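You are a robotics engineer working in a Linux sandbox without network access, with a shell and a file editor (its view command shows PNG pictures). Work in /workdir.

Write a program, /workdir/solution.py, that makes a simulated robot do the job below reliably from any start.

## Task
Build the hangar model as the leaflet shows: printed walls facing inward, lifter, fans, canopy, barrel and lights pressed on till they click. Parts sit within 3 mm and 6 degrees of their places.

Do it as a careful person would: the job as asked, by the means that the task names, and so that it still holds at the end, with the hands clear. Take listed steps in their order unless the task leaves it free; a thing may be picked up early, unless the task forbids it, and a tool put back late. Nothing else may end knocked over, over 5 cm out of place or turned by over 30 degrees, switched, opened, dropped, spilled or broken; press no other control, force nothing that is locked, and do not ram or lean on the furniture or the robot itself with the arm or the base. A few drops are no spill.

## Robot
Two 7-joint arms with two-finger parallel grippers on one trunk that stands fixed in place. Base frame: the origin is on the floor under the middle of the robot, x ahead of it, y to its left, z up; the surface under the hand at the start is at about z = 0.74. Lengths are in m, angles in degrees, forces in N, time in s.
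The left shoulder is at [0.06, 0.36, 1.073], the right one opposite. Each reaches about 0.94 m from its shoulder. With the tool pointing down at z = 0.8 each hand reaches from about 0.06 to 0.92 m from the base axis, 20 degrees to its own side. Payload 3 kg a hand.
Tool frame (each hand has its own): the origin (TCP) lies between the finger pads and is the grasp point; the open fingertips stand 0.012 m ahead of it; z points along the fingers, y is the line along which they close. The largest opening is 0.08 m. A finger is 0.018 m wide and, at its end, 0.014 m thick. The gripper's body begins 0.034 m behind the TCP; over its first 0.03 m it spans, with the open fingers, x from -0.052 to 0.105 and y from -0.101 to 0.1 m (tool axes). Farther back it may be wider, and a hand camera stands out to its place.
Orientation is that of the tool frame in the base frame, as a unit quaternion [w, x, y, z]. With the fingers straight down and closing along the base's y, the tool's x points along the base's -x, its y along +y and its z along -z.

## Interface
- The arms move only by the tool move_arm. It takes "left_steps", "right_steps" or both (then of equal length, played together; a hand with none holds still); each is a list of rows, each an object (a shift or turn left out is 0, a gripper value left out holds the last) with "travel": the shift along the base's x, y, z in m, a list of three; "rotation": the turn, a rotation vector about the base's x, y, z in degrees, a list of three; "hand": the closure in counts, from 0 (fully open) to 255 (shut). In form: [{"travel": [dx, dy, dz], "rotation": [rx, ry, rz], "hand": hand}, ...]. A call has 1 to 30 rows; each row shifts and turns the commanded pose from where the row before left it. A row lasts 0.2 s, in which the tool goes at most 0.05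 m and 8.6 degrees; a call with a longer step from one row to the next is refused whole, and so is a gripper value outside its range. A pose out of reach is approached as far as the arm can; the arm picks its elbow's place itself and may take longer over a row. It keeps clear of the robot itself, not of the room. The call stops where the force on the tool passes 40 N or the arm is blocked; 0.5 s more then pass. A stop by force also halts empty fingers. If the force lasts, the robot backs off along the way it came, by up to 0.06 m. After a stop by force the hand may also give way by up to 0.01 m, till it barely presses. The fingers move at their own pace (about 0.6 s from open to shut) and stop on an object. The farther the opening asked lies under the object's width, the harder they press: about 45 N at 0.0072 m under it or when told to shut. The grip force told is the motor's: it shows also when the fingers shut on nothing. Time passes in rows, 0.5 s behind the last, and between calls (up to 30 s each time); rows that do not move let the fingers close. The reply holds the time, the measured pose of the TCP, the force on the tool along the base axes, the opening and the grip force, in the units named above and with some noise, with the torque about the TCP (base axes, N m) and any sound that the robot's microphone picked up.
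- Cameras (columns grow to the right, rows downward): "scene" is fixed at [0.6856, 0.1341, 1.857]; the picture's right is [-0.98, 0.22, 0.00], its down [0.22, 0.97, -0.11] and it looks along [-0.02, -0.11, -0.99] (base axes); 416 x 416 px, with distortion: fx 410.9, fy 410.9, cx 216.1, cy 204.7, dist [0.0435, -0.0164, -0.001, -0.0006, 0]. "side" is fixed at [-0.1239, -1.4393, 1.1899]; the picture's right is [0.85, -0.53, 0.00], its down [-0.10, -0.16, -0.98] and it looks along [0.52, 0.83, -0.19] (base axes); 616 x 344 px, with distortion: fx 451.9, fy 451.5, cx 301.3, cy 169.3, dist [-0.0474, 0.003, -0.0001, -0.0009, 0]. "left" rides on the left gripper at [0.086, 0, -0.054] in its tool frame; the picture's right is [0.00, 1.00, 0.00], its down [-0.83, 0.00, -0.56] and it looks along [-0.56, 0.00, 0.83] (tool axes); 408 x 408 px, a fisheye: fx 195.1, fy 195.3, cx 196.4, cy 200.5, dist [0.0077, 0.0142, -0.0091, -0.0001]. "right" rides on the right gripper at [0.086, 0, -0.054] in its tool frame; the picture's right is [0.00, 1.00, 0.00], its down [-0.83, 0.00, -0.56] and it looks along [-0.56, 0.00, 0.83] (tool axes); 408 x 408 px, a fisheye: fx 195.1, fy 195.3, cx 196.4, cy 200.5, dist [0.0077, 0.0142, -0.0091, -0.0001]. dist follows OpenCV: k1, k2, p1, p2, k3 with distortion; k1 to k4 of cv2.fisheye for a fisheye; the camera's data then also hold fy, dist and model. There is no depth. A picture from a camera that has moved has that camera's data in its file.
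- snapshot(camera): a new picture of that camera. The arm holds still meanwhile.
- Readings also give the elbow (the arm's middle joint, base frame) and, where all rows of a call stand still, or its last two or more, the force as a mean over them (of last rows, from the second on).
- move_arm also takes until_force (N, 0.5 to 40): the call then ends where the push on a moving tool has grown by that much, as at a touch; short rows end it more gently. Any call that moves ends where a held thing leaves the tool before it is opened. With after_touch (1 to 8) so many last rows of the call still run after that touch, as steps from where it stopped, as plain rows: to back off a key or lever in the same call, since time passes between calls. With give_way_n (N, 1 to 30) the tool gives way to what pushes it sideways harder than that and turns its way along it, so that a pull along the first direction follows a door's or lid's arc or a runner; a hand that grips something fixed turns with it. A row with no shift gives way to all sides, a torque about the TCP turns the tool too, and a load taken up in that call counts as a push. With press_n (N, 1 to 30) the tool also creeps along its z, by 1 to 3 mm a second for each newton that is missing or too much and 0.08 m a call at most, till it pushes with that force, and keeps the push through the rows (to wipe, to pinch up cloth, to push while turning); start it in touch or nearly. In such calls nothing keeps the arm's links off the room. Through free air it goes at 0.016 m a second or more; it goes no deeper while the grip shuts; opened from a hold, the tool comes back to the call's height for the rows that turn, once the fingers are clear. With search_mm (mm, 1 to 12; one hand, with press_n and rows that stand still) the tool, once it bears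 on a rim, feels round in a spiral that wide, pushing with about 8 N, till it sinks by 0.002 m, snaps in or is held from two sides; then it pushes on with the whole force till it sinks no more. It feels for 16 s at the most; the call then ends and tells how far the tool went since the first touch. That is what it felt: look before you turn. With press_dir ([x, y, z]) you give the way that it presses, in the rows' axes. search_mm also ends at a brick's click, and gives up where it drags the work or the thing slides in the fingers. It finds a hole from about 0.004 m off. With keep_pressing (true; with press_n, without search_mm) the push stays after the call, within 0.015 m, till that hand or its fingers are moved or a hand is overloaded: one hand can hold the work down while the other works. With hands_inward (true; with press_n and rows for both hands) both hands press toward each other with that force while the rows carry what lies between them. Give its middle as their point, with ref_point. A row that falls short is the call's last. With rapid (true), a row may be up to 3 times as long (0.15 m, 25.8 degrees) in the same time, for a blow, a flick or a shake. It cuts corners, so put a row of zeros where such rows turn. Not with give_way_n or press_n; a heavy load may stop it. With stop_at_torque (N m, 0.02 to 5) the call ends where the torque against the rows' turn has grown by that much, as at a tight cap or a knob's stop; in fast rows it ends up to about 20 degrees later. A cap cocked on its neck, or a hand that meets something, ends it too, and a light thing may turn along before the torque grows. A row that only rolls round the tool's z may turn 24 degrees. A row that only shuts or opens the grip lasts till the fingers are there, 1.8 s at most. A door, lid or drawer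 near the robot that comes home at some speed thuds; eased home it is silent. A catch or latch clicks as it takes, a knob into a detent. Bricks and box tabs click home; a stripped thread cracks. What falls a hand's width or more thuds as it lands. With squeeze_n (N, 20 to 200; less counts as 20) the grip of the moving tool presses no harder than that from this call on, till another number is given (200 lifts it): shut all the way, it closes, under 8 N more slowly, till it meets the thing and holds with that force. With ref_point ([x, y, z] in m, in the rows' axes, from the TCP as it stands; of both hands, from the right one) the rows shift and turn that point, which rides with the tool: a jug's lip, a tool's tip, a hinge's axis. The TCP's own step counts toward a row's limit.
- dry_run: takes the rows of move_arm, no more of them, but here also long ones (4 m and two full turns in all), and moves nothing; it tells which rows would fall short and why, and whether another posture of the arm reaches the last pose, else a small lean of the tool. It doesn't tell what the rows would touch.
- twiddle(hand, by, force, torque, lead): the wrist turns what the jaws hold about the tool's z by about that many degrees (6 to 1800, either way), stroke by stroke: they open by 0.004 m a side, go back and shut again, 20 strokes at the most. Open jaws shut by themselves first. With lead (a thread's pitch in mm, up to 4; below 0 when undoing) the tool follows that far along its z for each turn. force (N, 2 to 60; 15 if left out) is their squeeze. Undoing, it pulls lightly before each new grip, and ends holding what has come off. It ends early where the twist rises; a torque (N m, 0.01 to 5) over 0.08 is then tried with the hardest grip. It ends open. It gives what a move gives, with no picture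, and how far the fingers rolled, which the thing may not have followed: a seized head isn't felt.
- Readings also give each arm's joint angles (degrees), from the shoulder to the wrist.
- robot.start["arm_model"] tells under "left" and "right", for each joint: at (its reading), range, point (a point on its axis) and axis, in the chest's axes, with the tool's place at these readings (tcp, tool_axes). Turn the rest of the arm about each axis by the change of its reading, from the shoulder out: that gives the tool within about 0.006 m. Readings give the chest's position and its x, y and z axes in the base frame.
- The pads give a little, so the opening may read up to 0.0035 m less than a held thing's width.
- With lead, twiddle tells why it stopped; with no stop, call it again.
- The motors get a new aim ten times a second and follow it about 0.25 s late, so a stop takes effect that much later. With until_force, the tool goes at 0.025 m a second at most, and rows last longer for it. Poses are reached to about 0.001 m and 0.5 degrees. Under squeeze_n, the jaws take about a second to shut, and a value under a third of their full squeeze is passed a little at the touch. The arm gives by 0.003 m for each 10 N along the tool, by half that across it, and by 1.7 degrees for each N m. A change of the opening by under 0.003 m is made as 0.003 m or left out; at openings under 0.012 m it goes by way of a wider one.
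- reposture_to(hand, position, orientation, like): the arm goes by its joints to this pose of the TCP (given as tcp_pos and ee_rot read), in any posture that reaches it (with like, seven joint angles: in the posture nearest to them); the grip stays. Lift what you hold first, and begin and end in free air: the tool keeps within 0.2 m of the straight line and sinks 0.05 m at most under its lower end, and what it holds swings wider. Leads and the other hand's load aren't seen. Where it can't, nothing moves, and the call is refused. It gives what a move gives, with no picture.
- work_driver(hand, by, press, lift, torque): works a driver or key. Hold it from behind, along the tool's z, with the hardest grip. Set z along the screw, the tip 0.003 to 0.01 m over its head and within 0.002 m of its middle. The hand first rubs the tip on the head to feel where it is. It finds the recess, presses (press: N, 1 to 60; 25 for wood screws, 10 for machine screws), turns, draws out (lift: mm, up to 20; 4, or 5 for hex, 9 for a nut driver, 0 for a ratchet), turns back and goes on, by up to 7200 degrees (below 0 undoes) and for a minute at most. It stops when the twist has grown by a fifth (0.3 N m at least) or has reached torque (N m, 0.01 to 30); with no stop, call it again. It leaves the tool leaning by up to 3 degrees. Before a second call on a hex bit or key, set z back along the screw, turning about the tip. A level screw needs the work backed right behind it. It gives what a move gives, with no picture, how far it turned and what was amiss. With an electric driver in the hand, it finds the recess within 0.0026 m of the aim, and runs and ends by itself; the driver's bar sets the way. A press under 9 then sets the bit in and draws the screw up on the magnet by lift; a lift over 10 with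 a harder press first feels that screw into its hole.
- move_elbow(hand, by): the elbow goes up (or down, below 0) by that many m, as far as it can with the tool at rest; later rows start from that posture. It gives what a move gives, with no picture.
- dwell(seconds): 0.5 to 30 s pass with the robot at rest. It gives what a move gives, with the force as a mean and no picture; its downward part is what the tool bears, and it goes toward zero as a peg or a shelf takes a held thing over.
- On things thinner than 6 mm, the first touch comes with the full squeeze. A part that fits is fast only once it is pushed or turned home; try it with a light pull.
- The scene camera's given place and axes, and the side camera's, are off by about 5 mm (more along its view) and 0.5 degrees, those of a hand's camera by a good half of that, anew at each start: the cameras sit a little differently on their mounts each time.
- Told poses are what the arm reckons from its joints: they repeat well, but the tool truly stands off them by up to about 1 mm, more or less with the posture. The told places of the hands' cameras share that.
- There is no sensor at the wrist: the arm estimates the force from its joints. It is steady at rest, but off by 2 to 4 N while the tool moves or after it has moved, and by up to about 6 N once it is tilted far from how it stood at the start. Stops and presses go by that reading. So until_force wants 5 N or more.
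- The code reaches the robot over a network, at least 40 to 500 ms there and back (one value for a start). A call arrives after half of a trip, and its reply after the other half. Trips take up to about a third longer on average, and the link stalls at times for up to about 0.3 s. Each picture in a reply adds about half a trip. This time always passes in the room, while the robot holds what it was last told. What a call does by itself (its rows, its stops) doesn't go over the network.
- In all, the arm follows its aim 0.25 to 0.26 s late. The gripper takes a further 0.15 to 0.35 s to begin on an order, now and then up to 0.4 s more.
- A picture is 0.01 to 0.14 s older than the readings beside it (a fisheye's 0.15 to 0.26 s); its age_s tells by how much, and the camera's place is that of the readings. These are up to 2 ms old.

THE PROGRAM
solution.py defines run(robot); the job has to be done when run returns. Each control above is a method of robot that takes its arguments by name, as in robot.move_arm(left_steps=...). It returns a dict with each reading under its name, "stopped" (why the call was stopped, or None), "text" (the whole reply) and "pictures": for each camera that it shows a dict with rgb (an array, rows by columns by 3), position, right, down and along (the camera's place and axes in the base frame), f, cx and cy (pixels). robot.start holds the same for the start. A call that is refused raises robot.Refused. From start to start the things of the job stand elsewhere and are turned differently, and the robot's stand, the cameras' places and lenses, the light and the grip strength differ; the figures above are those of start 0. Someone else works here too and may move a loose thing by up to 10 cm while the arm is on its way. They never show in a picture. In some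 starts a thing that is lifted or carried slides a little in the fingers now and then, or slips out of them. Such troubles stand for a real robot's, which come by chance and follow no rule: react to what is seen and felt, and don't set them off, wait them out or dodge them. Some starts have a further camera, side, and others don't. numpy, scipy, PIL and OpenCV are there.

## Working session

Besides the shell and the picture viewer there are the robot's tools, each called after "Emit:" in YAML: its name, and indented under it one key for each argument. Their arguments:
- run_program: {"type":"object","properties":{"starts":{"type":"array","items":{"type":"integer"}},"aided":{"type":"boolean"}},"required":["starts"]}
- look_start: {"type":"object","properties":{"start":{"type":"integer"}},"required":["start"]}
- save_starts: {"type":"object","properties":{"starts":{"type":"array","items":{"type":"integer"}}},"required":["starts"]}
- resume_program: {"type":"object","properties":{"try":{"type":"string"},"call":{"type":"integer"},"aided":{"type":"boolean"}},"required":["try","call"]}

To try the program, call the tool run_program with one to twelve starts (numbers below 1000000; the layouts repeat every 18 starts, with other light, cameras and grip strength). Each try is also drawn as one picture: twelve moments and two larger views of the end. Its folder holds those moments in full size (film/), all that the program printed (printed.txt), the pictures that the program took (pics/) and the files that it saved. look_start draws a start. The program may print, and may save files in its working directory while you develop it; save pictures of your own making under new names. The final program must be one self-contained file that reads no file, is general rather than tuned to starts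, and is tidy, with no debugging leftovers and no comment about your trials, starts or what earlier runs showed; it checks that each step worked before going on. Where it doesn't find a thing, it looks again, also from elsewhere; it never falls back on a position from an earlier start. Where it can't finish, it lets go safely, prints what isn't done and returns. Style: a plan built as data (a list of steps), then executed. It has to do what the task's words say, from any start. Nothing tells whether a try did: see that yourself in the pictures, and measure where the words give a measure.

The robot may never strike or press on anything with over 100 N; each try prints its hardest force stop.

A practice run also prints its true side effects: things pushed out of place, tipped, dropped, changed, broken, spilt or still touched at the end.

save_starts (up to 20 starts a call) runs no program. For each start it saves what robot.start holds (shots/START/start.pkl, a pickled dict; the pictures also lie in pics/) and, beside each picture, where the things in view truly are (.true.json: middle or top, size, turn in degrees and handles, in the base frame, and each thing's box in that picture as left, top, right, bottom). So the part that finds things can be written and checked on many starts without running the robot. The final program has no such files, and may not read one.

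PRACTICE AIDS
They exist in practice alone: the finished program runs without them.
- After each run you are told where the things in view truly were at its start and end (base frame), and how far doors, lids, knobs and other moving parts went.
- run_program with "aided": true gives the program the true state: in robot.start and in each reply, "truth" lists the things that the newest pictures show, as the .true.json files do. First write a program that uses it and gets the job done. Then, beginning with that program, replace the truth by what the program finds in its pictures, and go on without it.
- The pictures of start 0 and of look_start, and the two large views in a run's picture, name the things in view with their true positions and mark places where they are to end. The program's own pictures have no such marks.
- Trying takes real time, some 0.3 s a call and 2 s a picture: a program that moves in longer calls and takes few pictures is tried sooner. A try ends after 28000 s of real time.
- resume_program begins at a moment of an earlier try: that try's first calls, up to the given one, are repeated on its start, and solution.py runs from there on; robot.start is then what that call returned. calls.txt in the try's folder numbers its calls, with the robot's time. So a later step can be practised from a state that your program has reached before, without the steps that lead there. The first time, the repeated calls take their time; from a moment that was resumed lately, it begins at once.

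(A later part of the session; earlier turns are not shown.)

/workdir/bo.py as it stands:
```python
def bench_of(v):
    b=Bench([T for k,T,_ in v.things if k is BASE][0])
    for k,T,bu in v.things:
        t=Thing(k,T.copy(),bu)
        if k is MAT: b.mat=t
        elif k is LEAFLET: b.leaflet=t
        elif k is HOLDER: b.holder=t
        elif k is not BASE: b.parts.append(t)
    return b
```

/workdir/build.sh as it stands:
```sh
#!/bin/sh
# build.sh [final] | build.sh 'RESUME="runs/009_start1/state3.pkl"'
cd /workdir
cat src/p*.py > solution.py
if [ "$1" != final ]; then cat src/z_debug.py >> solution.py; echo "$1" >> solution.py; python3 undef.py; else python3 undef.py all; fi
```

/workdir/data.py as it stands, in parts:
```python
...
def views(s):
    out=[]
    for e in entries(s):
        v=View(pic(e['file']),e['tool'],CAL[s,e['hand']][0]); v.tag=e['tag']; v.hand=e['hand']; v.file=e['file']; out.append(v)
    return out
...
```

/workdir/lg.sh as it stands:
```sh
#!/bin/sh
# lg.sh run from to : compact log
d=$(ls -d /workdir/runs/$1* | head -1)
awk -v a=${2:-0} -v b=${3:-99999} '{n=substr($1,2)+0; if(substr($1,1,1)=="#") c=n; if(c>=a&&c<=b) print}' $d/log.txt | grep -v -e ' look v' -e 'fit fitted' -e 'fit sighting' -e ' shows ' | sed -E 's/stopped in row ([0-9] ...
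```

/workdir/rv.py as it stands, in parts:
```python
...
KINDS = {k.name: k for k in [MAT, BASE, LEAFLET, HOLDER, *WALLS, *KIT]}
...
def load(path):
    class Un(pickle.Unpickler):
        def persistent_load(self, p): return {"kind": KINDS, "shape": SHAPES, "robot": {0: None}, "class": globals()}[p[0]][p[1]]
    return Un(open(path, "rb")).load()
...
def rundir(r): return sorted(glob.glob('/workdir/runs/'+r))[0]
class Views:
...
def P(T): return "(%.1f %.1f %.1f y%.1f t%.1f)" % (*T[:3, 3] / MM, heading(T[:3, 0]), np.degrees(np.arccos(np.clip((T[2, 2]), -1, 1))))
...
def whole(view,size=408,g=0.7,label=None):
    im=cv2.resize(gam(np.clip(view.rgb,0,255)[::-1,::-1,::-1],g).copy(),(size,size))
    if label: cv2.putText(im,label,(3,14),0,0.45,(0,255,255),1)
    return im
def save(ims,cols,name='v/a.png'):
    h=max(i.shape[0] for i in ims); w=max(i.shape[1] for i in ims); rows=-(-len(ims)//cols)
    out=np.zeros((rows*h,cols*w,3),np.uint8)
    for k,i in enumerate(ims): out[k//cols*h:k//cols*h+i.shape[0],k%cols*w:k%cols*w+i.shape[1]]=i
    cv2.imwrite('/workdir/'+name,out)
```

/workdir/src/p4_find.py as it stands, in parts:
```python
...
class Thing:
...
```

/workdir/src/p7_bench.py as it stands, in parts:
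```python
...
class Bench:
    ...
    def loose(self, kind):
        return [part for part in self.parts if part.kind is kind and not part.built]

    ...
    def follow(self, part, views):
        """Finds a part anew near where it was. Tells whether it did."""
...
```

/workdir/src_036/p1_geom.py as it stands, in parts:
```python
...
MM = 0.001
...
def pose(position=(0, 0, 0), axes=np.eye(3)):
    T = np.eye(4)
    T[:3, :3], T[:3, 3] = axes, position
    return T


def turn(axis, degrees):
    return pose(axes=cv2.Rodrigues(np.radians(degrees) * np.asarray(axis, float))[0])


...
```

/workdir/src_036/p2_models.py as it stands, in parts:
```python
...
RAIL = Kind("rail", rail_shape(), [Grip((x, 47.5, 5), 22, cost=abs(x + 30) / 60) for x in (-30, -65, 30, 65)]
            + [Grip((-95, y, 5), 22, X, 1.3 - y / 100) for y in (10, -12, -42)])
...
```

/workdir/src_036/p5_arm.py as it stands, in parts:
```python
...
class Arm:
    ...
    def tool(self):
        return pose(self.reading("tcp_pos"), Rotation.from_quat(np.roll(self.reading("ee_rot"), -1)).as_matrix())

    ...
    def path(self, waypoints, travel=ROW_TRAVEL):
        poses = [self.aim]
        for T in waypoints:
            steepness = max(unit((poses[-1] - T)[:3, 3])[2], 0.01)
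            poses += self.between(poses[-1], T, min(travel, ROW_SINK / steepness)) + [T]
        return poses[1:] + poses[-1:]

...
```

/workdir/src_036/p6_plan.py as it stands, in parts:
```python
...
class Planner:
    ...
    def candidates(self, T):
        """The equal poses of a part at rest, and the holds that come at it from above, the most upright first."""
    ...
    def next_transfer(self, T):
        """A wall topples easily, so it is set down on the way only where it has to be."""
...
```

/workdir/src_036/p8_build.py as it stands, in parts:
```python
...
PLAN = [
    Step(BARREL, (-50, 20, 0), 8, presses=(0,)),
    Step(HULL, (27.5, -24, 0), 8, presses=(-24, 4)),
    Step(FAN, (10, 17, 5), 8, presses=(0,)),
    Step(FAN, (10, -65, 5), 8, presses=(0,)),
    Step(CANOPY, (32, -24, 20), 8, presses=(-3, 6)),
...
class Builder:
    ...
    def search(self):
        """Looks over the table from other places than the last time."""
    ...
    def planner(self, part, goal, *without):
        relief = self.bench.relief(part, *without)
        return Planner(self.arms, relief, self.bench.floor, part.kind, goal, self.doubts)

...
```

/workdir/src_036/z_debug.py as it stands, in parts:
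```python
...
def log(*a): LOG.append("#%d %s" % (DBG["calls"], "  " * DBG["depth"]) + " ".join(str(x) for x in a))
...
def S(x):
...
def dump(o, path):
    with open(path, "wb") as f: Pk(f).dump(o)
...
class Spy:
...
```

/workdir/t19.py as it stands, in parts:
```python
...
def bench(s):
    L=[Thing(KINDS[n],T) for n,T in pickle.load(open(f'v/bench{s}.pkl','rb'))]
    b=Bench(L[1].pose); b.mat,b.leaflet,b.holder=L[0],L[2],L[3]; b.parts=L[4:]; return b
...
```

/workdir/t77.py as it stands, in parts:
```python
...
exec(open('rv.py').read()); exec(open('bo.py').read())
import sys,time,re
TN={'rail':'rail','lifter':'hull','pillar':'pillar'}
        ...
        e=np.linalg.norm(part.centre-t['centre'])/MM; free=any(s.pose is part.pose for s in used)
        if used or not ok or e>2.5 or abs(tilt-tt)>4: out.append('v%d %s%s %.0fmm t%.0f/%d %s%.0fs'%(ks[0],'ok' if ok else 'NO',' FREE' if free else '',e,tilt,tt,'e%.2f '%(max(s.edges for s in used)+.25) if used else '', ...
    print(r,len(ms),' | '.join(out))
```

```bash
cd /workdir; cat t59.py; cat t71.py | head -30; sed -n 1,12p t66.py; ls runs/035_start119/*.pkl runs/035_start120/*.pkl runs/035_start121/*.pkl | grep -v views | awk -F/ '{printf "%s/%s ", substr($2,10), $3}'
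```

```text
# wall finder regression: t59.py [part/of] 
exec(open('t28.py').read().split("if __name__=='__main__':\n for")[0])
import os
def cases():
    if os.path.exists('v/wallcases.pkl'): return pickle.load(open('v/wallcases.pkl','rb'))
    out=[]
    for d in sorted(glob.glob('runs/029_*')+glob.glob('runs/03[0-9]_*')+glob.glob('runs/02[678]_*')+glob.glob('runs/022_start64')+glob.glob('runs/022_start55')+glob.glob('runs/018_start24')):
        if not os.path.exists(d+'/views.pkl'): continue
        r=d.split('/')[1]; V=Views(r); seen=set()
        for m in re.finditer(r'follow (\w+ wall)\(.*?\) \[v(\d+) v(\d+) v(\d+)\]',open(d+'/log.txt').read()):
            name,ks=m[1],[int(x) for x in m.groups()[1:]]
            tr=[t for k in ks for t in (V.raw[k]['truth'] or []) if name.split()[0] in t['name']]
            bel=[T for kd,T,bu in V.raw[ks[0]]['things'] if kd.name==name]
            if not tr or not bel: continue
            t=tr[0]; c=apply(bel[0],KINDS[name].shape.centre); far=np.linalg.norm(c-t['centre'])
            key=(name,tuple(t['centre']),t['tilt'],far<0.012,far>0.1)
            if key in seen or (t['tilt']==0 and far<0.004 and sum(o[5]==0 for o in out)>5): continue
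            seen.add(key); out.append((r,name,ks,t,far,t['tilt']))
    pickle.dump(out,open('v/wallcases.pkl','wb')); return out
def case(i,cache={}):
    r,name,ks,t,far,_=cases()[i]
    if r not in cache: cache.clear(); cache[r]=Views(r)
    vs=[cache[r][k] for k in ks]; b=bench_of(vs[0]); return b,b.loose(KINDS[name])[0],vs,t
if __name__=='__main__':
    C=cases(); idx=range(len(C))
    if len(sys.argv)>1: idx=eval(sys.argv[1])
    for i in idx:
        if i>=len(C): break
        r,name,ks,t,far,_=C[i]; b,w,vs,t=case(i); t0=time.time(); ok=b.follow(w,vs); dt=time.time()-t0
        z=apply(w.pose,w.kind.shape.corners)[:,2]; s=b.sighting(w,w.pose,vs); tilt=np.degrees(np.arccos(w.pose[2,2]))
        e=np.linalg.norm(w.centre-t['centre'])/MM; ez=np.abs([z.min(),z.max()]-np.array(t['foot_top_z'])).max()/MM
        good=ok and e<2.2 and ez<2.2
        print("%2d %s %s v%d far%3.0f t%3d | %s e%.1f ez%.1f t%.0f p%.2f e%.2f pr%.0f %.0fs %s"%(i,r[1:3]+r[9:],name[:4],ks[0],far/MM,t['tilt'],ok,e,ez,tilt,s.paint,s.edges,print_score([v.behind(b.covers(w)) for v in vs],w.kind.shape,w.pose),dt,'' if good else 'MISS' if not ok else 'WRONG'),flush=True)
# t71.py RUN door|pipe|window views... : believed held wall vs truth (+ overlay)
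exec(open('rv.py').read())
import sys
V=Views(sys.argv[1]); name=sys.argv[2]; ims=[]
for k in map(int,sys.argv[3:]):
    r=V.raw[k]; t=[t for t in (r['truth'] or []) if name in t['name']]
    if r['held']:
        T=r['tool']@r['held'][1]; c=apply(T,PIPE_WALL.shape.centre)
        print(k,r['call'],r['tag'],'held',np.round(c/MM,1),P(T))
    else:
        print(k,r['call'],r['tag'],[(P(T),np.round(apply(T,kk.shape.centre)/MM,1)) for kk,T,b in r['things'] if name in kk.name])
    print('    true',[(x['centre'],x['yaw'],x['tilt'],x['foot_top_z']) for x in t],[(x['centre'],x['yaw']) for x in (r['truth'] or []) if 'holder' in x['name']],[P(T) for kk,T,b in r['things'] if kk is HOLDER])
    ims.append(whole(V[k],500,label='v%d'%k))
save(ims[:6],3)
exec(open('rv.py').read())
import sys
def St(x): return "%s%s c%.1f"%(x.arm.hand[0],P(x.tool@turn(Y,180)),x.cost) if x.arm else 'none'
def Tr(x): return "T%.1f %s > %s %s"%(x.cost,St(x.pick),St(x.place),x.final) if x.pick else "NONE"
V=Views('031_start73')
B=load(rundir('031_start73')+'/state10_493.pkl'); b=B.bench
w=b.loose(DOOR_WALL)[0]
d=[r for r in V.raw if 735<=r['call']][0]
w.pose=[T for k,T,bu in d['things'] if k is DOOR_WALL][0]
print(P(w.pose), [(k.name,P(T)) for k,T,bu in d['things'] if k in WALLS or k is HOLDER])
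goal=b.slot_poses(w,[0]); print([P(T) for T in goal])
pl=B.planner(w,goal)
119/end.pkl 119/state0_53.pkl 119/state10_699.pkl 119/state11_729.pkl 119/state12_760.pkl 119/state13_792.pkl 119/state14_819.pkl 119/state1_214.pkl 119/state2_278.pkl 119/state3_337.pkl 119/state4_368.pkl 119/state5_408.pkl 119/state6_410.pkl 119/state7_436.pkl 119/state8_478.pkl 119/state9_595.pkl 119/trouble1018.pkl 119/trouble1029.pkl 119/trouble1045.pkl 119/trouble1056.pkl 119/trouble1067.pkl 119/trouble1078.pkl 119/trouble1089.pkl 119/trouble1100.pkl 119/trouble1111.pkl 119/trouble1122.pkl 119/trouble1133.pkl 119/trouble1158.pkl 119/trouble1199.pkl 119/trouble1210.pkl 119/trouble1221.pkl 119/trouble1232.pkl 119/trouble1243.pkl 119/trouble1254.pkl 119/trouble1265.pkl 119/trouble143.pkl 119/trouble853.pkl 120/end.pkl 120/state0_85.pkl 120/state10_629.pkl 120/state11_660.pkl 120/state12_690.pkl 120/state13_719.pkl 120/state14_735.pkl 120/state1_193.pkl 120/state2_298.pkl 120/state3_331.pkl 120/state4_366.pkl 120/state5_400.pkl 120/state6_402.pkl 120/state7_430.pkl 120/state8_483.pkl 120/state9_572.pkl 120/trouble1109.pkl 120/trouble207.pkl 120/trouble768.pkl 120/trouble967.pkl 120/trouble978.pkl 121/end.pkl 121/state0_85.pkl 121/state10_805.pkl 121/state11_836.pkl 121/state12_866.pkl 121/state13_899.pkl 121/state14_915.pkl 121/state1_145.pkl 121/state2_181.pkl 121/state3_243.pkl 121/state4_415.pkl 121/state5_449.pkl 121/state6_467.pkl 121/state7_494.pkl 121/state8_579.pkl 121/state9_662.pkl 121/trouble1007.pkl 121/trouble1036.pkl 121/trouble1075.pkl 121/trouble1088.pkl 121/trouble1131.pkl 121/trouble1170.pkl 121/trouble1213.pkl 121/trouble1288.pkl 121/trouble1301.pkl 121/trouble1314.pkl 121/trouble1327.pkl 121/trouble1380.pkl 121/trouble1423.pkl 121/trouble1462.pkl 121/trouble1505.pkl 121/trouble1544.pkl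 121/trouble1587.pkl 121/trouble1626.pkl 121/trouble1639.pkl 121/trouble1652.pkl 121/trouble1665.pkl 121/trouble600.pkl 121/trouble723.pkl 121/trouble964.pkl 
```

```bash
cd /workdir && cat > t78.py <<'EOF'
# tilted rail: find, then plan
exec(open('rv.py').read()); exec(open('bo.py').read())
import sys,time
def St(x): return "%s%s c%.1f"%(x.arm.hand[0],P(x.tool@turn(Y,180)),x.cost) if x.arm else 'none'
def Tr(x): return "T%.1f %s > %s %s"%(x.cost,St(x.pick),St(x.place),x.final) if x.pick else "NONE"
ims=[]
if not os.path.exists('v/rails.pkl'):
    out={}
    for r,ks in (('035_start119',(250,251,252)),('035_start120',(280,281,282)),('035_start121',(258,259,260))):
        V=Views(r); views=[V[k] for k in ks]; b=bench_of(views[-1]); c=[p for p in b.parts if p.kind is RAIL]
        m=re.search(r'follow rail\((\S+) (\S+) (\S+) y(\S+) \S+ \[v%d'%ks[0],open(rundir(r)+'/log.txt').read())
        part=Thing(RAIL,pose(np.array([float(x) for x in m.groups()[:3]])*MM)@turn(Z,float(m[4]))); b.parts=[p for p in b.parts if p.kind is not RAIL]
        b.follow(part,views); out[r]=part.pose; ims+=[whole(v,400) for v in views[:2]]
    pickle.dump(out,open('v/rails.pkl','wb')); save(ims,2)
for r,T in pickle.load(open('v/rails.pkl','rb')).items():
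    B=load(glob.glob(rundir(r)+'/state14_*.pkl')[0]); b=B.bench; rail=b.loose(RAIL)[0]; rail.pose=T; B.doubts=[]
    goal=b.base.pose@PLAN[14].place; t0=time.time(); pl=B.planner(rail,goal)
    print(r,P(T),'up-in-part',np.round(T[2,:3],2),len(pl.candidates(T)[1]),Tr(pl.next_transfer(T)),'%.0fs'%(time.time()-t0))
EOF
sed -i 's/^import sys,time$/import sys,time,os,re/' t78.py
(python3 t59.py 'range(0,40)' > /tmp/w59.txt 2>&1 &) ; python3 t78.py; sed -n 141,143p src/p2_models.py
```

```text
035_start119 (718.0 -140.6 783.0 y-68.6 t36.8) up-in-part [-0.45  0.4   0.8 ] 410 T5.2 r(768.6 -163.4 795.2 y111.4 t36.8) c3.3 > r(723.2 -70.1 843.7 y89.8 t0.2) c0.8 True 3s
035_start120 (731.7 -190.6 774.6 y-69.4 t60.7) up-in-part [-0.48  0.72  0.49] 90 T6.9 r(686.4 -118.2 819.6 y-6.1 t52.6) c3.7 > r(665.1 4.3 847.9 y0.1 t10.1) c1.0 True 1s
035_start121 (798.9 -43.6 772.4 y-58.1 t69.7) up-in-part [-0.49  0.8   0.35] 60 NONE 0s
RAIL = Kind("rail", rail_shape(), [Grip((x, 47.5, 5), 22, cost=abs(x + 30) / 60) for x in (-30, -65, 30, 65)]
            + [Grip((-95, y, 5), 22, X, 1.3 - y / 100) for y in (10, -12, -42)])
LIGHT = Kind("light", light_shape(), [Grip((0, 0, 8), 16.2)], (Z, X), ROUND)
```

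View /workdir/v/a.png

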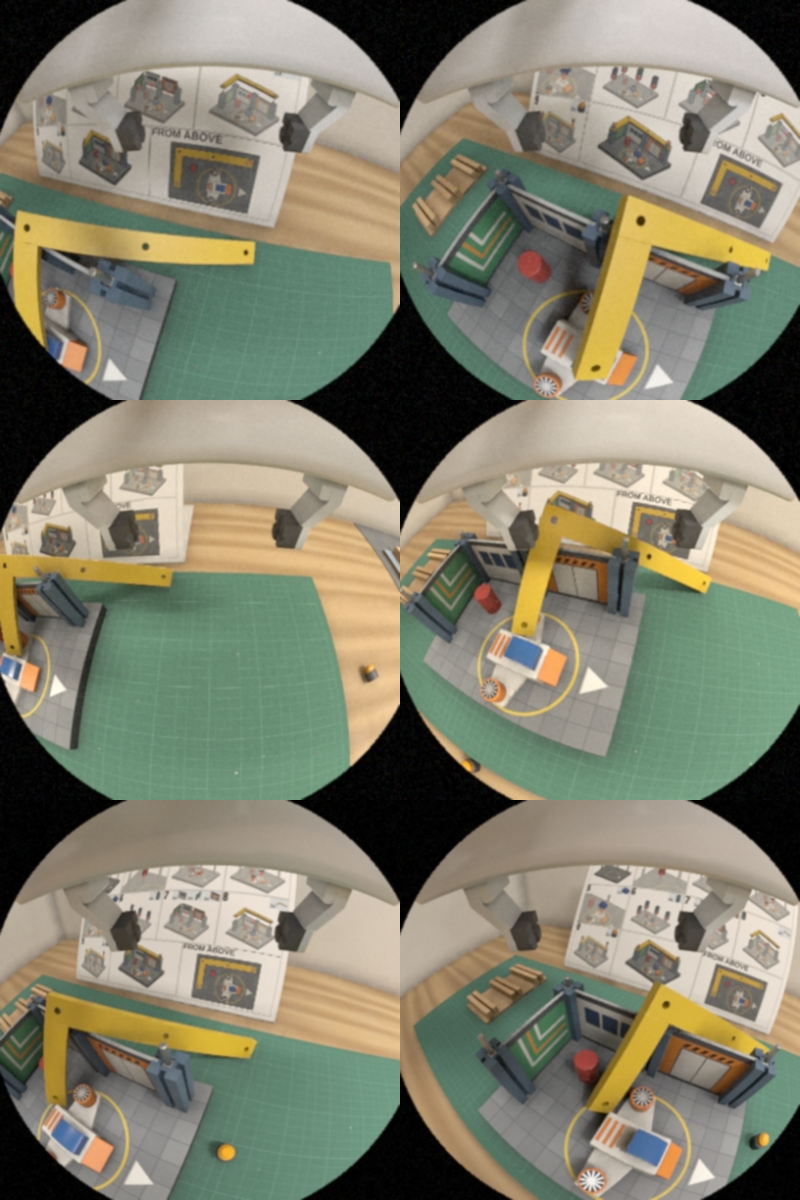

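```bash
cd /workdir && cat /tmp/w59.txt; ./lg.sh 035_start119 838 856 170 | tail -32
```

```text
Traceback (most recent call last):
  File "/workdir/t59.py", line 29, in <module>
    r,name,ks,t,far,_=C[i]; b,w,vs,t=case(i); t0=time.time(); ok=b.follow(w,vs); dt=time.time()-t0
                                     ~~~~^^^
  File "/workdir/t59.py", line 23, in case
    vs=[cache[r][k] for k in ks]; b=bench_of(vs[0]); return b,b.loose(KINDS[name])[0],vs,t
        ~~~~~~~~^^^
  File "<string>", line 21, in __getitem__
IndexError: list index out of range
#838 . r 6 [ 0. 0. 25.] -> [ 773.3 -439.7 789.5] F [1.2, -0.1, -1.6] op21.4 ELBOW[0.3481, -0.4551, 1.1951] 
#839 . r 30 [-37.09 313.17 101.19] -> [ 735.9 -126. 890.6] F [1.2, -1.5, 1.9] op21.4 
#840 . r 3 [-2.32 19.57 0.34] -> [ 734.2 -106.8 890.8] F [1.3, -0.3, 0.2] op21.4 
#841 . r 4 [0. 0. 0.] hand=135 -> [ 734.1 -106.8 890.8] F [1.4, 0.1, 0.9] op37.4 
#842 . r 4 [0. 0. 0.] hand=255 -> [ 734.1 -106.8 890.8] F [1.5, 0.3, 0.9] op0.0 
#842 DROPPED
#842 free_hands
#843 . r 19 [-214.78 -251.98 242.75] -> [ 518.8 -359.1 1134.1] F [3.0, -1.0, 1.3] op0.0 
#844 . r repo 0 0.0 hand=right position=[0.520144, -0.35997599999999996, 1.133] orientation=[0, 0, 1, 0] like=[4.1936917948182915, -17.53287780300462, -3.8065347183461604
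#844 look_at_base
#845 . r 20 [ 137.71 362.52 -201.73] -> [657.2 2.7 931.6] F [0.8, -1.2, 1.9] op0.0 
#846 study rail(692.4 -144.1 762.8 y-80.2 t1.9)
#847 . r 4 [0. 0. 0.] hand=0 -> [657.2 2.7 931.6] F [1.0, -1.2, 1.7] op79.9 
#848 . r 13 [ 95.31 -212.95 -44.93] -> [ 751.8 -210.4 886.5] F [1.3, -0.9, 2.0] op79.9 
#850 . r 11 [-50.52 150.16 0. ] -> [701.7 -60.3 886.6] F [1.9, -1.9, 0.7] op79.9 
#852 . r 9 [ 71.92 -59.18 0. ] -> [ 773.9 -119.6 887.1] F [1.5, -0.8, 1.3] op79.9 
#853 follow rail(692.4 -144.1 762.8 y-80.2 t1.9) [v219 v220 v221]
#853 = False 11.3s
#853 TROUBLE the rail isn't where it was
#853 free_hands
#854 . r 19 [-254.42 -240.54 246.66] -> [ 519.4 -359.7 1133.3] F [2.0, -1.7, 0.2] op79.9 
#855 . r repo 0 0.0 hand=right position=[0.520144, -0.35997599999999996, 1.133] orientation=[0, 0, 1, 0] like=[4.1936917948182915, -17.53287780300462, -3.8065347183461604
#855 look_at_base
#856 . r 20 [ 138.24 361.41 -202.41] -> [658.5 1.5 930. ] F [0.8, -2.7, 1.1] op79.9 
```

```bash
cd /workdir && (python3 t59.py 'range(9,28)' > /tmp/w59.txt 2>&1 &); cat > t79.py <<'EOF'
# t79.py RUN call step kind x y z yaw: state file from a trouble file, with the lost part noted where it fell
exec(open('rv.py').read())
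import sys
r,c,k,name=sys.argv[1:5]; x,y,z,yaw=map(float,sys.argv[5:9])
B=load(rundir(r)+'/trouble%s.pkl'%c)
print([S(t) for t in B.bench.loose(KINDS[name])],[a.load for a in B.arms])
if not B.bench.loose(KINDS[name]): B.bench.parts.append(Thing(KINDS[name],pose(np.array([x,y,z])*MM)@turn(Z,yaw)))
for a in B.arms: a.robot=Spy.__new__(Spy)
dump(B,rundir(r)+'/state%s_%s.pkl'%(k,c))
EOF
grep -n "robot" src/p5_arm.py | head -5; python3 t79.py 035_start119 853 14 rail 692.4 -144.1 762.8 -80.2; grep -n "follow rail" runs/035_start120/log.txt | head -3; python3 t79.py 035_start120 768 14 rail $(grep "#768 .*follow rail" runs/035_start120/log.txt | head -1 | sed 's/.*rail(\([^ ]*\) \([^ ]*\) \([^ ]*\) y\([^ ]*\) .*/\1 \2 \3 \4/'); ./build.sh 'RESUME="runs/035_start119/state14_853.pkl"; ONLY=(14,)'
```

```text
59:    def __init__(self, robot, hand):
60:        self.robot, self.hand, self.side = robot, hand, SIDE[hand]
61:        self.reply = robot.start
63:        chest = pose(robot.start["chest position"], np.transpose(robot.start["chest axes"]))
64:        self.chain = Chain(robot.start["arm_model"][hand], chest)
[] [None, None]
1448:#744   follow rail(735.1 -365.4 749.7 y-90.0 t0.0) [v202 v203 v204]
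1487:#768   follow rail(696.1 -185.7 764.4 y-89.8 t0.1) [v208 v209 v210]
1701:#953   follow rail(670.6 -263.0 758.7 y-66.1 t5.8) [v280 v281 v282]
[] [None, None]Traceback (most recent call last):
  File "/workdir/t79.py", line 8, in <module>
    for a in B.arms: a.robot=Spy.__new__(Spy)
                             ^^^
NameError: name 'Spy' is not defined
Traceback (most recent call last):
  File "/workdir/t79.py", line 8, in <module>
    for a in B.arms: a.robot=Spy.__new__(Spy)
                             ^^^
NameError: name 'Spy' is not defined
```

Emit:
resume_program:
  try: "035_start119"
  call: 853
  aided: true

```text
start 119: the program ran to its end; ended at 1854 s after 0 calls; force stops 0; side effects: none; picture: runs/037_start119/film.png
truly, at the start (base frame, m): grooved pillar middle [0.862, 0.193, 0.751], turned 169.0 degrees; grooved pillar middle [0.527, 0.115, 0.785], turned -6.0 degrees; grooved pillar middle [0.621, 0.343, 0.785], turned 178.0 degrees; grooved pillar middle [0.528, 0.013, 0.785], turned -99.0 degrees; door wall panel middle [0.646, 0.235, 0.79], turned -90.0 degrees; pipe wall panel middle [0.698, 0.235, 0.79], turned -90.0 degrees; window wall panel middle [0.75, 0.235, 0.79], turned -90.0 degrees; corner rail middle [0.761, -0.493, 0.75], turned -45.0 degrees; warning light middle [0.561, -0.206, 0.76], turned -70.0 degrees; warning light middle [0.631, -0.296, 0.76], turned -95.0 degrees; lifter hull middle [0.506, -0.104, 0.762], turned 14.0 degrees; cockpit canopy middle [0.614, -0.252, 0.757], turned 72.0 degrees; fuel barrel middle [0.636, -0.204, 0.761], turned 63.0 degrees; lift fan middle [0.782, -0.34, 0.756], turned -77.0 degrees; lift fan middle [0.583, -0.435, 0.756], turned 60.0 degrees; slotted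 wall holder middle [0.698, 0.235, 0.76], turned -90.0 degrees
truly, at the end (base frame, m): grooved pillar middle [0.723, -0.135, 0.801], turned -89.0 degrees; grooved pillar middle [0.723, -0.04, 0.801], turned -89.0 degrees; grooved pillar middle [0.628, 0.054, 0.801], turned -180.0 degrees; grooved pillar middle [0.723, 0.055, 0.801], turned -94.0 degrees; door wall panel middle [0.723, -0.088, 0.8], turned -90.0 degrees; pipe wall panel middle [0.676, 0.055, 0.8], turned 1.0 degrees; window wall panel middle [0.723, 0.007, 0.8], turned -90.0 degrees; corner rail middle [0.717, -0.143, 0.787], turned -69.0 degrees; warning light middle [0.561, -0.206, 0.76], turned -70.0 degrees; warning light middle [0.631, -0.296, 0.76], turned -95.0 degrees; lifter hull middle [0.639, -0.067, 0.779], turned -90.0 degrees; cockpit canopy middle [0.639, -0.072, 0.793], turned -90.0 degrees; fuel barrel middle [0.683, 0.01, 0.782], turned 159.0 degrees; lift fan middle [0.598, -0.05, 0.778], turned -66.0 degrees; lift fan middle [0.68, -0.05, 0.777], turned -21.0 degrees; hangar leaflet middle [0.933, -0.04, 0.873], turned -90.0 degrees
    ~~~~^^^^^^^^^^^^^^^^^^^^^^^^^^^^^
  File "solution.py", line 2449, in load
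    return Un(open(path, "rb")).load()
              ~~~~^^^^^^^^^^^^
FileNotFoundError: [Errno 2] No such file or directory: '/workdir/runs/035_start119/state14_853.pkl'

calls 0 views 0 clock 0 real 0 cpu 2
```

```bash
cd /workdir; cat /tmp/w59.txt; sed -n 1,30p rv.py
```

```text
 9 2764 pipe v0 far 63 t 79 | True e1.1 ez0.8 t78 p0.33 e0.74 pr890 46s 
10 2764 pipe v8 far  1 t 79 | True e1.1 ez1.3 t78 p0.38 e0.74 pr1302 51s 
11 2764 pipe v14 far  1 t 90 | True e1.1 ez0.0 t90 p0.58 e0.72 pr1235 52s 
12 2764 pipe v41 far  1 t 90 | True e1.5 ez0.0 t90 p0.54 e0.69 pr1201 50s 
13 2764 pipe v55 far 29 t 90 | True e1.2 ez0.0 t90 p0.57 e0.75 pr1221 52s 
14 2764 pipe v58 far  1 t 90 | True e0.9 ez0.5 t90 p0.39 e0.74 pr1242 46s 
15 2764 pipe v67 far  3 t 85 | True e0.8 ez0.8 t84 p0.35 e0.74 pr1337 45s 
16 2764 pipe v86 far243 t 90 | False e243.4 ez22.8 t85 p-0.86 e0.03 pr-701 29s MISS
17 2764 pipe v113 far 10 t 90 | True e1.2 ez1.5 t89 p0.65 e0.72 pr1283 59s 
18 2764 pipe v140 far  1 t 90 | True e0.8 ez1.1 t89 p0.65 e0.72 pr1353 60s 
Traceback (most recent call last):
  File "/workdir/t59.py", line 29, in <module>
    r,name,ks,t,far,_=C[i]; b,w,vs,t=case(i); t0=time.time(); ok=b.follow(w,vs); dt=time.time()-t0
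                                     ~~~~^^^
  File "/workdir/t59.py", line 23, in case
    vs=[cache[r][k] for k in ks]; b=bench_of(vs[0]); return b,b.loose(KINDS[name])[0],vs,t
        ~~~~~~~~^^^
  File "<string>", line 21, in __getitem__
IndexError: list index out of range
# helper: load a run's views
exec(open('/workdir/dev.py').read())
import pickle,glob
KINDS = {k.name: k for k in [MAT, BASE, LEAFLET, HOLDER, *WALLS, *KIT]}
SHAPES = {**{k.name: k.shape for k in KINDS.values()}, "post": POST_SHAPE, "palm": PALM, "f1": FINGERS[1], "f2": FINGERS[-1]}
def load(path):
    class Un(pickle.Unpickler):
        def persistent_load(self, p): return {"kind": KINDS, "shape": SHAPES, "robot": {0: None}, "class": globals()}[p[0]][p[1]]
    return Un(open(path, "rb")).load()
def _vset(v, d):
    v.__dict__.update(d); v.evidences = {}
    v.rgb = cv2.GaussianBlur(np.float32(cv2.imdecode(d["png"], 1)), (0, 0), 0.7)
View.__setstate__=_vset
def _vcopy(v): w = View.__new__(View); w.__dict__.update(v.__dict__); return w
View.__copy__ = _vcopy
def rundir(r): return sorted(glob.glob('/workdir/runs/'+r))[0]
class Views:
    def __init__(s,r): s.raw=sum((load(f) for f in sorted(glob.glob(rundir(r)+'/views*.pkl'))),[])
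    def __len__(s): return len(s.raw)
    def __getitem__(s,k):
        v=View.__new__(View); _vset(v,s.raw[k]); return v
def P(T): return "(%.1f %.1f %.1f y%.1f t%.1f)" % (*T[:3, 3] / MM, heading(T[:3, 0]), np.degrees(np.arccos(np.clip((T[2, 2]), -1, 1))))
def TW(A, B): t = twist_between(A, B); return "[%.2f %.2f %.2f | %.2f %.2f %.2f]" % (*t[:3] / MM, *np.degrees(t[3:]))
def crop(view,point,half=0.03,size=300,g=0.7,label=None):
    c=view.project(np.array(point)); s=size/2/(half/np.linalg.norm(view.pose[:3,3]-point)*view.focal[0])
    M=np.array([[-s,0,size/2+s*c[0]],[0,-s,size/2+s*c[1]]])
    im=gam(np.clip(cv2.warpAffine(view.rgb,M,(size,size),flags=cv2.INTER_CUBIC),0,255)[:,:,::-1],g).copy()
    if label: cv2.putText(im,label,(3,14),0,0.45,(0,255,255),1)
    return im
def whole(view,size=408,g=0.7,label=None):
```

```bash
cd /workdir && cat > t79.py <<'EOF'
# t79.py RUN call step kind x y z yaw: state file from a trouble file, with the lost part noted where it fell (needs a debug build)
import sys, numpy as np, solution as s
r,c,k,name=sys.argv[1:5]; x,y,z,yaw=map(float,sys.argv[5:9])
spy=object.__new__(s.Spy)
B=s.load('runs/%s/trouble%s.pkl'%(r,c),spy)
if not B.bench.loose(s.KINDS[name]): B.bench.parts.append(s.Thing(s.KINDS[name],s.pose(np.array([x,y,z])*s.MM)@s.turn(s.Z,yaw)))
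s.dump(B,'runs/%s/state%s_%s.pkl'%(r,k,c)); print('ok',[s.S(t) for t in B.bench.loose(s.KINDS[name])])
EOF
./build.sh && python3 t79.py 035_start119 853 14 rail 692.4 -144.1 762.8 -80.2 && python3 t79.py 035_start120 768 14 rail 696.1 -185.7 764.4 -89.8 && ls -la runs/035_start119/state14_853.pkl runs/035_start120/state14_768.pkl && ./build.sh 'RESUME="runs/035_start119/state14_853.pkl"; ONLY=(14,)'
```

```text
ok ['rail(692.4 -144.1 762.8 y-80.2 t0.0)']
ok ['rail(696.1 -185.7 764.4 y-89.8 t0.0)']
-rw-r--r-- 1 agent agent 17482 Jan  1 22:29 runs/035_start119/state14_853.pkl
-rw-r--r-- 1 agent agent 17342 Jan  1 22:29 runs/035_start120/state14_768.pkl
```

Emit:
resume_program:
  try: "035_start119"
  call: 853
  aided: true

```text
start 119: the program ran to its end; ended at 1976 s after 40 calls; force stops 0; side effects: none; picture: runs/038_start119/film.png
truly, at the start (base frame, m): grooved pillar middle [0.862, 0.193, 0.751], turned 169.0 degrees; grooved pillar middle [0.527, 0.115, 0.785], turned -6.0 degrees; grooved pillar middle [0.621, 0.343, 0.785], turned 178.0 degrees; grooved pillar middle [0.528, 0.013, 0.785], turned -99.0 degrees; door wall panel middle [0.646, 0.235, 0.79], turned -90.0 degrees; pipe wall panel middle [0.698, 0.235, 0.79], turned -90.0 degrees; window wall panel middle [0.75, 0.235, 0.79], turned -90.0 degrees; corner rail middle [0.761, -0.493, 0.75], turned -45.0 degrees; warning light middle [0.561, -0.206, 0.76], turned -70.0 degrees; warning light middle [0.631, -0.296, 0.76], turned -95.0 degrees; lifter hull middle [0.506, -0.104, 0.762], turned 14.0 degrees; cockpit canopy middle [0.614, -0.252, 0.757], turned 72.0 degrees; fuel barrel middle [0.636, -0.204, 0.761], turned 63.0 degrees; lift fan middle [0.782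, -0.34, 0.756], turned -77.0 degrees; lift fan middle [0.583, -0.435, 0.756], turned 60.0 degrees; slotted wall holder middle [0.698, 0.235, 0.76], turned -90.0 degrees
truly, at the end (base frame, m): grooved pillar middle [0.723, -0.135, 0.801], turned -89.0 degrees; grooved pillar middle [0.723, -0.04, 0.801], turned -89.0 degrees; grooved pillar middle [0.628, 0.054, 0.801], turned -180.0 degrees; grooved pillar middle [0.723, 0.055, 0.801], turned -94.0 degrees; door wall panel middle [0.723, -0.088, 0.8], turned -90.0 degrees; pipe wall panel middle [0.676, 0.055, 0.8], turned 1.0 degrees; window wall panel middle [0.723, 0.007, 0.8], turned -90.0 degrees; corner rail middle [0.676, -0.04, 0.841], turned -90.0 degrees; warning light middle [0.561, -0.206, 0.76], turned -70.0 degrees; warning light middle [0.631, -0.296, 0.76], turned -95.0 degrees; lifter hull middle [0.639, -0.067, 0.779], turned -90.0 degrees; cockpit canopy middle [0.639, -0.072, 0.793], turned -90.0 degrees; fuel barrel middle [0.683, 0.01, 0.782], turned 159.0 degrees; lift fan middle [0.598, -0.05, 0.778], turned -66.0 degrees; lift fan middle [0.68, -0.05, 0.777], turned -21.0 degrees; slotted wall holder middle [0.698, 0.235, 0.76], turned -90.0 degrees
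The hangar is built.
calls 893 views 11 clock 1976.2 real 125 cpu 48
```

```bash
cd /workdir; ./build.sh 'RESUME="runs/035_start120/state14_768.pkl"; ONLY=(14,)'
```

```text
(no output)
```

Emit:
resume_program:
  try: "035_start120"
  call: 768
  aided: true

```text
start 120: the program ran to its end; ended at 1962 s after 96 calls; force stops 0; side effects: none; picture: runs/039_start120/film.png
truly, at the start (base frame, m): grooved pillar middle [0.528, 0.022, 0.785], turned -38.0 degrees; grooved pillar middle [0.682, 0.299, 0.785], turned 76.0 degrees; grooved pillar middle [0.54, -0.112, 0.785], turned 171.0 degrees; grooved pillar middle [0.562, 0.362, 0.751], turned 19.0 degrees; door wall panel middle [0.646, 0.185, 0.79], turned -90.0 degrees; pipe wall panel middle [0.698, 0.185, 0.79], turned -90.0 degrees; window wall panel middle [0.75, 0.185, 0.79], turned -90.0 degrees; corner rail middle [0.736, -0.365, 0.755], turned -90.0 degrees; warning light middle [0.502, -0.086, 0.75], turned 41.0 degrees; warning light middle [0.662, -0.541, 0.748], turned -73.0 degrees; lifter hull middle [0.578, -0.302, 0.763], turned -90.0 degrees; cockpit canopy middle [0.549, -0.223, 0.757], turned -36.0 degrees; fuel barrel middle [0.748, -0.528, 0.751], turned -94.0 degrees; lift fan middle [0.589, -0.366, 0.756], turned 77.0 degrees; lift fan middle [0.591, -0.486, 0.756], turned 131.0 degrees; slotted wall holder middle [0.698, 0.185, 0.76], turned -90.0 degrees
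truly, at the end (base frame, m): grooved pillar middle [0.628, 0.005, 0.801], turned -1.0 degrees; grooved pillar middle [0.723, -0.09, 0.801], turned -88.0 degrees; grooved pillar middle [0.723, 0.005, 0.801], turned 179.0 degrees; grooved pillar middle [0.723, -0.185, 0.801], turned 180.0 degrees; door wall panel middle [0.723, -0.138, 0.8], turned -90.0 degrees; pipe wall panel middle [0.676, 0.005, 0.8], turned 0.0 degrees; window wall panel middle [0.723, -0.042, 0.8], turned -90.0 degrees; corner rail middle [0.675, -0.09, 0.841], turned -90.0 degrees; warning light middle [0.502, -0.086, 0.75], turned 41.0 degrees; warning light middle [0.662, -0.541, 0.748], turned -73.0 degrees; lifter hull middle [0.639, -0.117, 0.779], turned -90.0 degrees; cockpit canopy middle [0.639, -0.122, 0.793], turned -90.0 degrees; fuel barrel middle [0.683, -0.04, 0.781], turned 0.0 degrees; lift fan middle [0.598, -0.1, 0.778], turned 94.0 degrees; lift fan middle [0.68, -0.1, 0.778], turned -33.0 degrees
#791 trouble: the rail isn't where it was
The hangar is built.
calls 864 views 33 clock 1962.1 real 258 cpu 108
```

```bash
cd /workdir; ./build.sh; sed -i "s/^TN=.*/TN={'rail':'rail','lifter':'hull','pillar':'pillar','door wall':'door','pipe wall':'pipe','window wall':'window'}/; s/if used or not ok or/if used or 'wall' in name or not ok or/" t77.py; for r in 032_start93 033_start107; do grep -n "DROPPED" runs/$r/log.txt; grep "follow .* wall" runs/$r/log.txt | cut -c1-110 | awk 'NR<=9'; done
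```

```text
956:#508 DROPPED
#495   follow door wall(695.0 236.1 756.0 y-90.6 t0.0) [v128 v129 v130]
#521   follow door wall(719.9 35.8 765.6 y-90.5 t0.3) [v134 v135 v136]
#602   follow door wall(712.1 86.4 766.4 y1.7 t90.0) [v165 v166 v167]
836:#437 DROPPED
#424   follow door wall(645.7 285.3 756.1 y-90.0 t0.0) [v113 v114 v115]
#452   follow door wall(704.2 38.7 766.5 y-90.2 t0.1) [v121 v122 v123]
#499   follow door wall(603.3 -72.2 767.3 y139.4 t90.0) [v141 v142 v143]
#542   follow door wall(621.9 -25.2 767.3 y43.7 t90.0) [v159 v160 v161]
#589   follow door wall(617.9 -37.0 767.2 y71.0 t90.0) [v179 v180 v181]
#672   follow door wall(612.4 -76.7 767.3 y147.5 t90.0) [v214 v215 v216]
#715   follow door wall(619.1 -38.7 767.1 y71.1 t90.0) [v232 v233 v234]
#762   follow door wall(604.0 -72.4 767.3 y140.0 t90.0) [v252 v253 v254]
#805   follow door wall(612.4 -76.7 767.0 y145.8 t90.0) [v270 v271 v272]
```

```bash
cd /workdir && (python3 t77.py '032_start93' 'door wall' 508 3 & python3 t77.py '033_start107' 'door wall' 437 5; wait); python3 t71.py 032_start93 door 134 135 136 | cut -c1-230; cp v/a.png v/b.png; python3 t71.py 033_start107 door 121 122 123 | cut -c1-230; python3 -c "
import cv2,numpy as np
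cv2.imwrite('v/a.png',cv2.resize(np.vstack([cv2.imread('v/b.png'),cv2.imread('v/a.png')]),None,fx=.8,fy=.8,interpolation=cv2.INTER_AREA))"
```

```text
032_start93 2 v134 NO 21mm t0/47 47s | v165 NO 54mm t0/47 39s
033_start107 5 v121 NO 13mm t0/39 45s | v141 NO 145mm t0/39 47s | v159 NO 98mm t0/39 49s | v179 NO 109mm t0/39 47s | v214 NO 143mm t0/39 48s
134 517 look_from [('(719.9 35.8 765.6 y-90.5 t0.3)', array([719.7,  35.8, 799.6]))]
    true [([0.7, 0.034, 0.794], -75.0, 47, [0.765, 0.824])] [] ['(747.0 235.6 750.0 y89.4 t0.0)']
135 519 look_from [('(719.9 35.8 765.6 y-90.5 t0.3)', array([719.7,  35.8, 799.6]))]
    true [([0.7, 0.034, 0.794], -75.0, 47, [0.765, 0.824])] [([0.748, 0.235, 0.76], -90.0)] ['(747.0 235.6 750.0 y89.4 t0.0)']
136 521 look_from [('(719.9 35.8 765.6 y-90.5 t0.3)', array([719.7,  35.8, 799.6]))]
    true [([0.7, 0.034, 0.794], -75.0, 47, [0.765, 0.824])] [] ['(747.0 235.6 750.0 y89.4 t0.0)']
121 448 look_from [('(704.2 38.7 766.5 y-90.2 t0.1)', array([704.3,  38.7, 800.5]))]
    true [([0.694, 0.041, 0.793], -103.0, 39, [0.766, 0.821])] [] ['(697.7 285.3 750.1 y90.0 t0.0)']
122 450 look_from [('(704.2 38.7 766.5 y-90.2 t0.1)', array([704.3,  38.7, 800.5]))]
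    true [([0.694, 0.041, 0.793], -103.0, 39, [0.766, 0.821])] [] ['(697.7 285.3 750.1 y90.0 t0.0)']
123 452 look_from [('(704.2 38.7 766.5 y-90.2 t0.1)', array([704.3,  38.7, 800.5]))]
    true [([0.694, 0.041, 0.793], -103.0, 39, [0.766, 0.821])] [] ['(697.7 285.3 750.1 y90.0 t0.0)']
```

View /workdir/v/a.png

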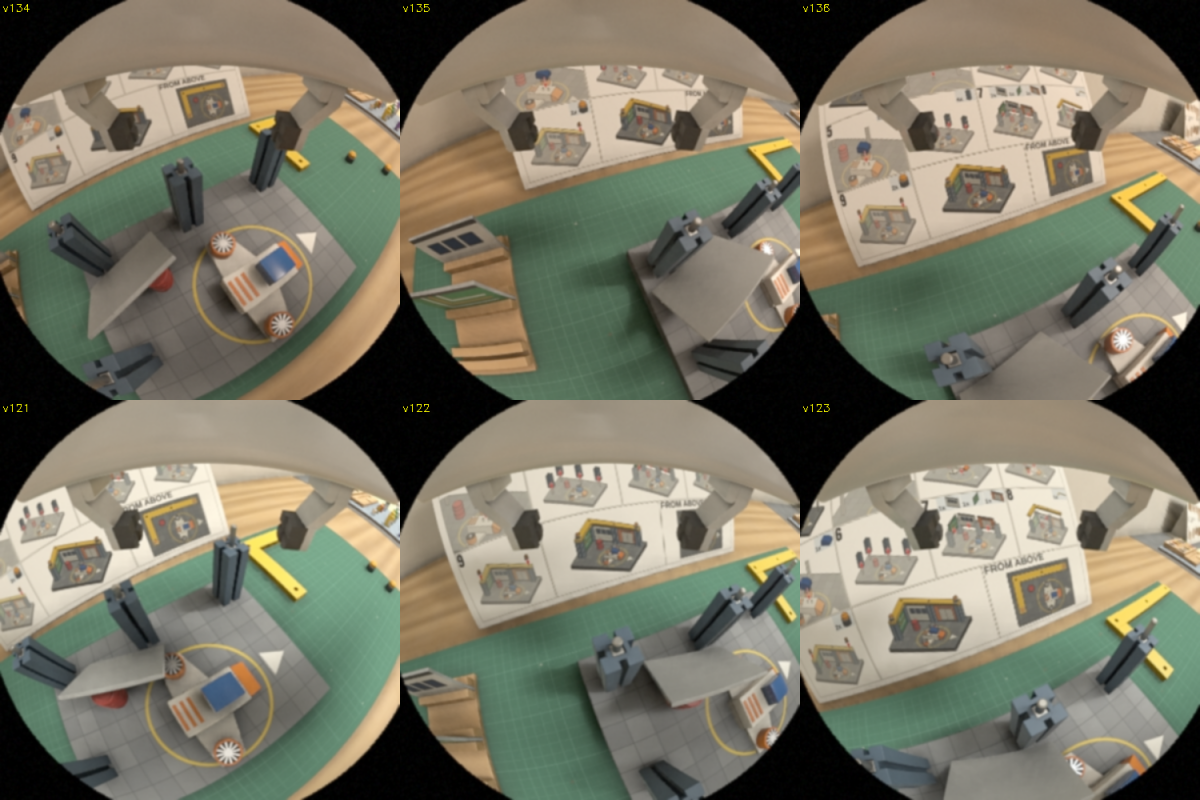

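```bash
cd /workdir; ./build.sh 'DROP="one"'; tail -1 solution.py
```

```text
DROP="one"
```

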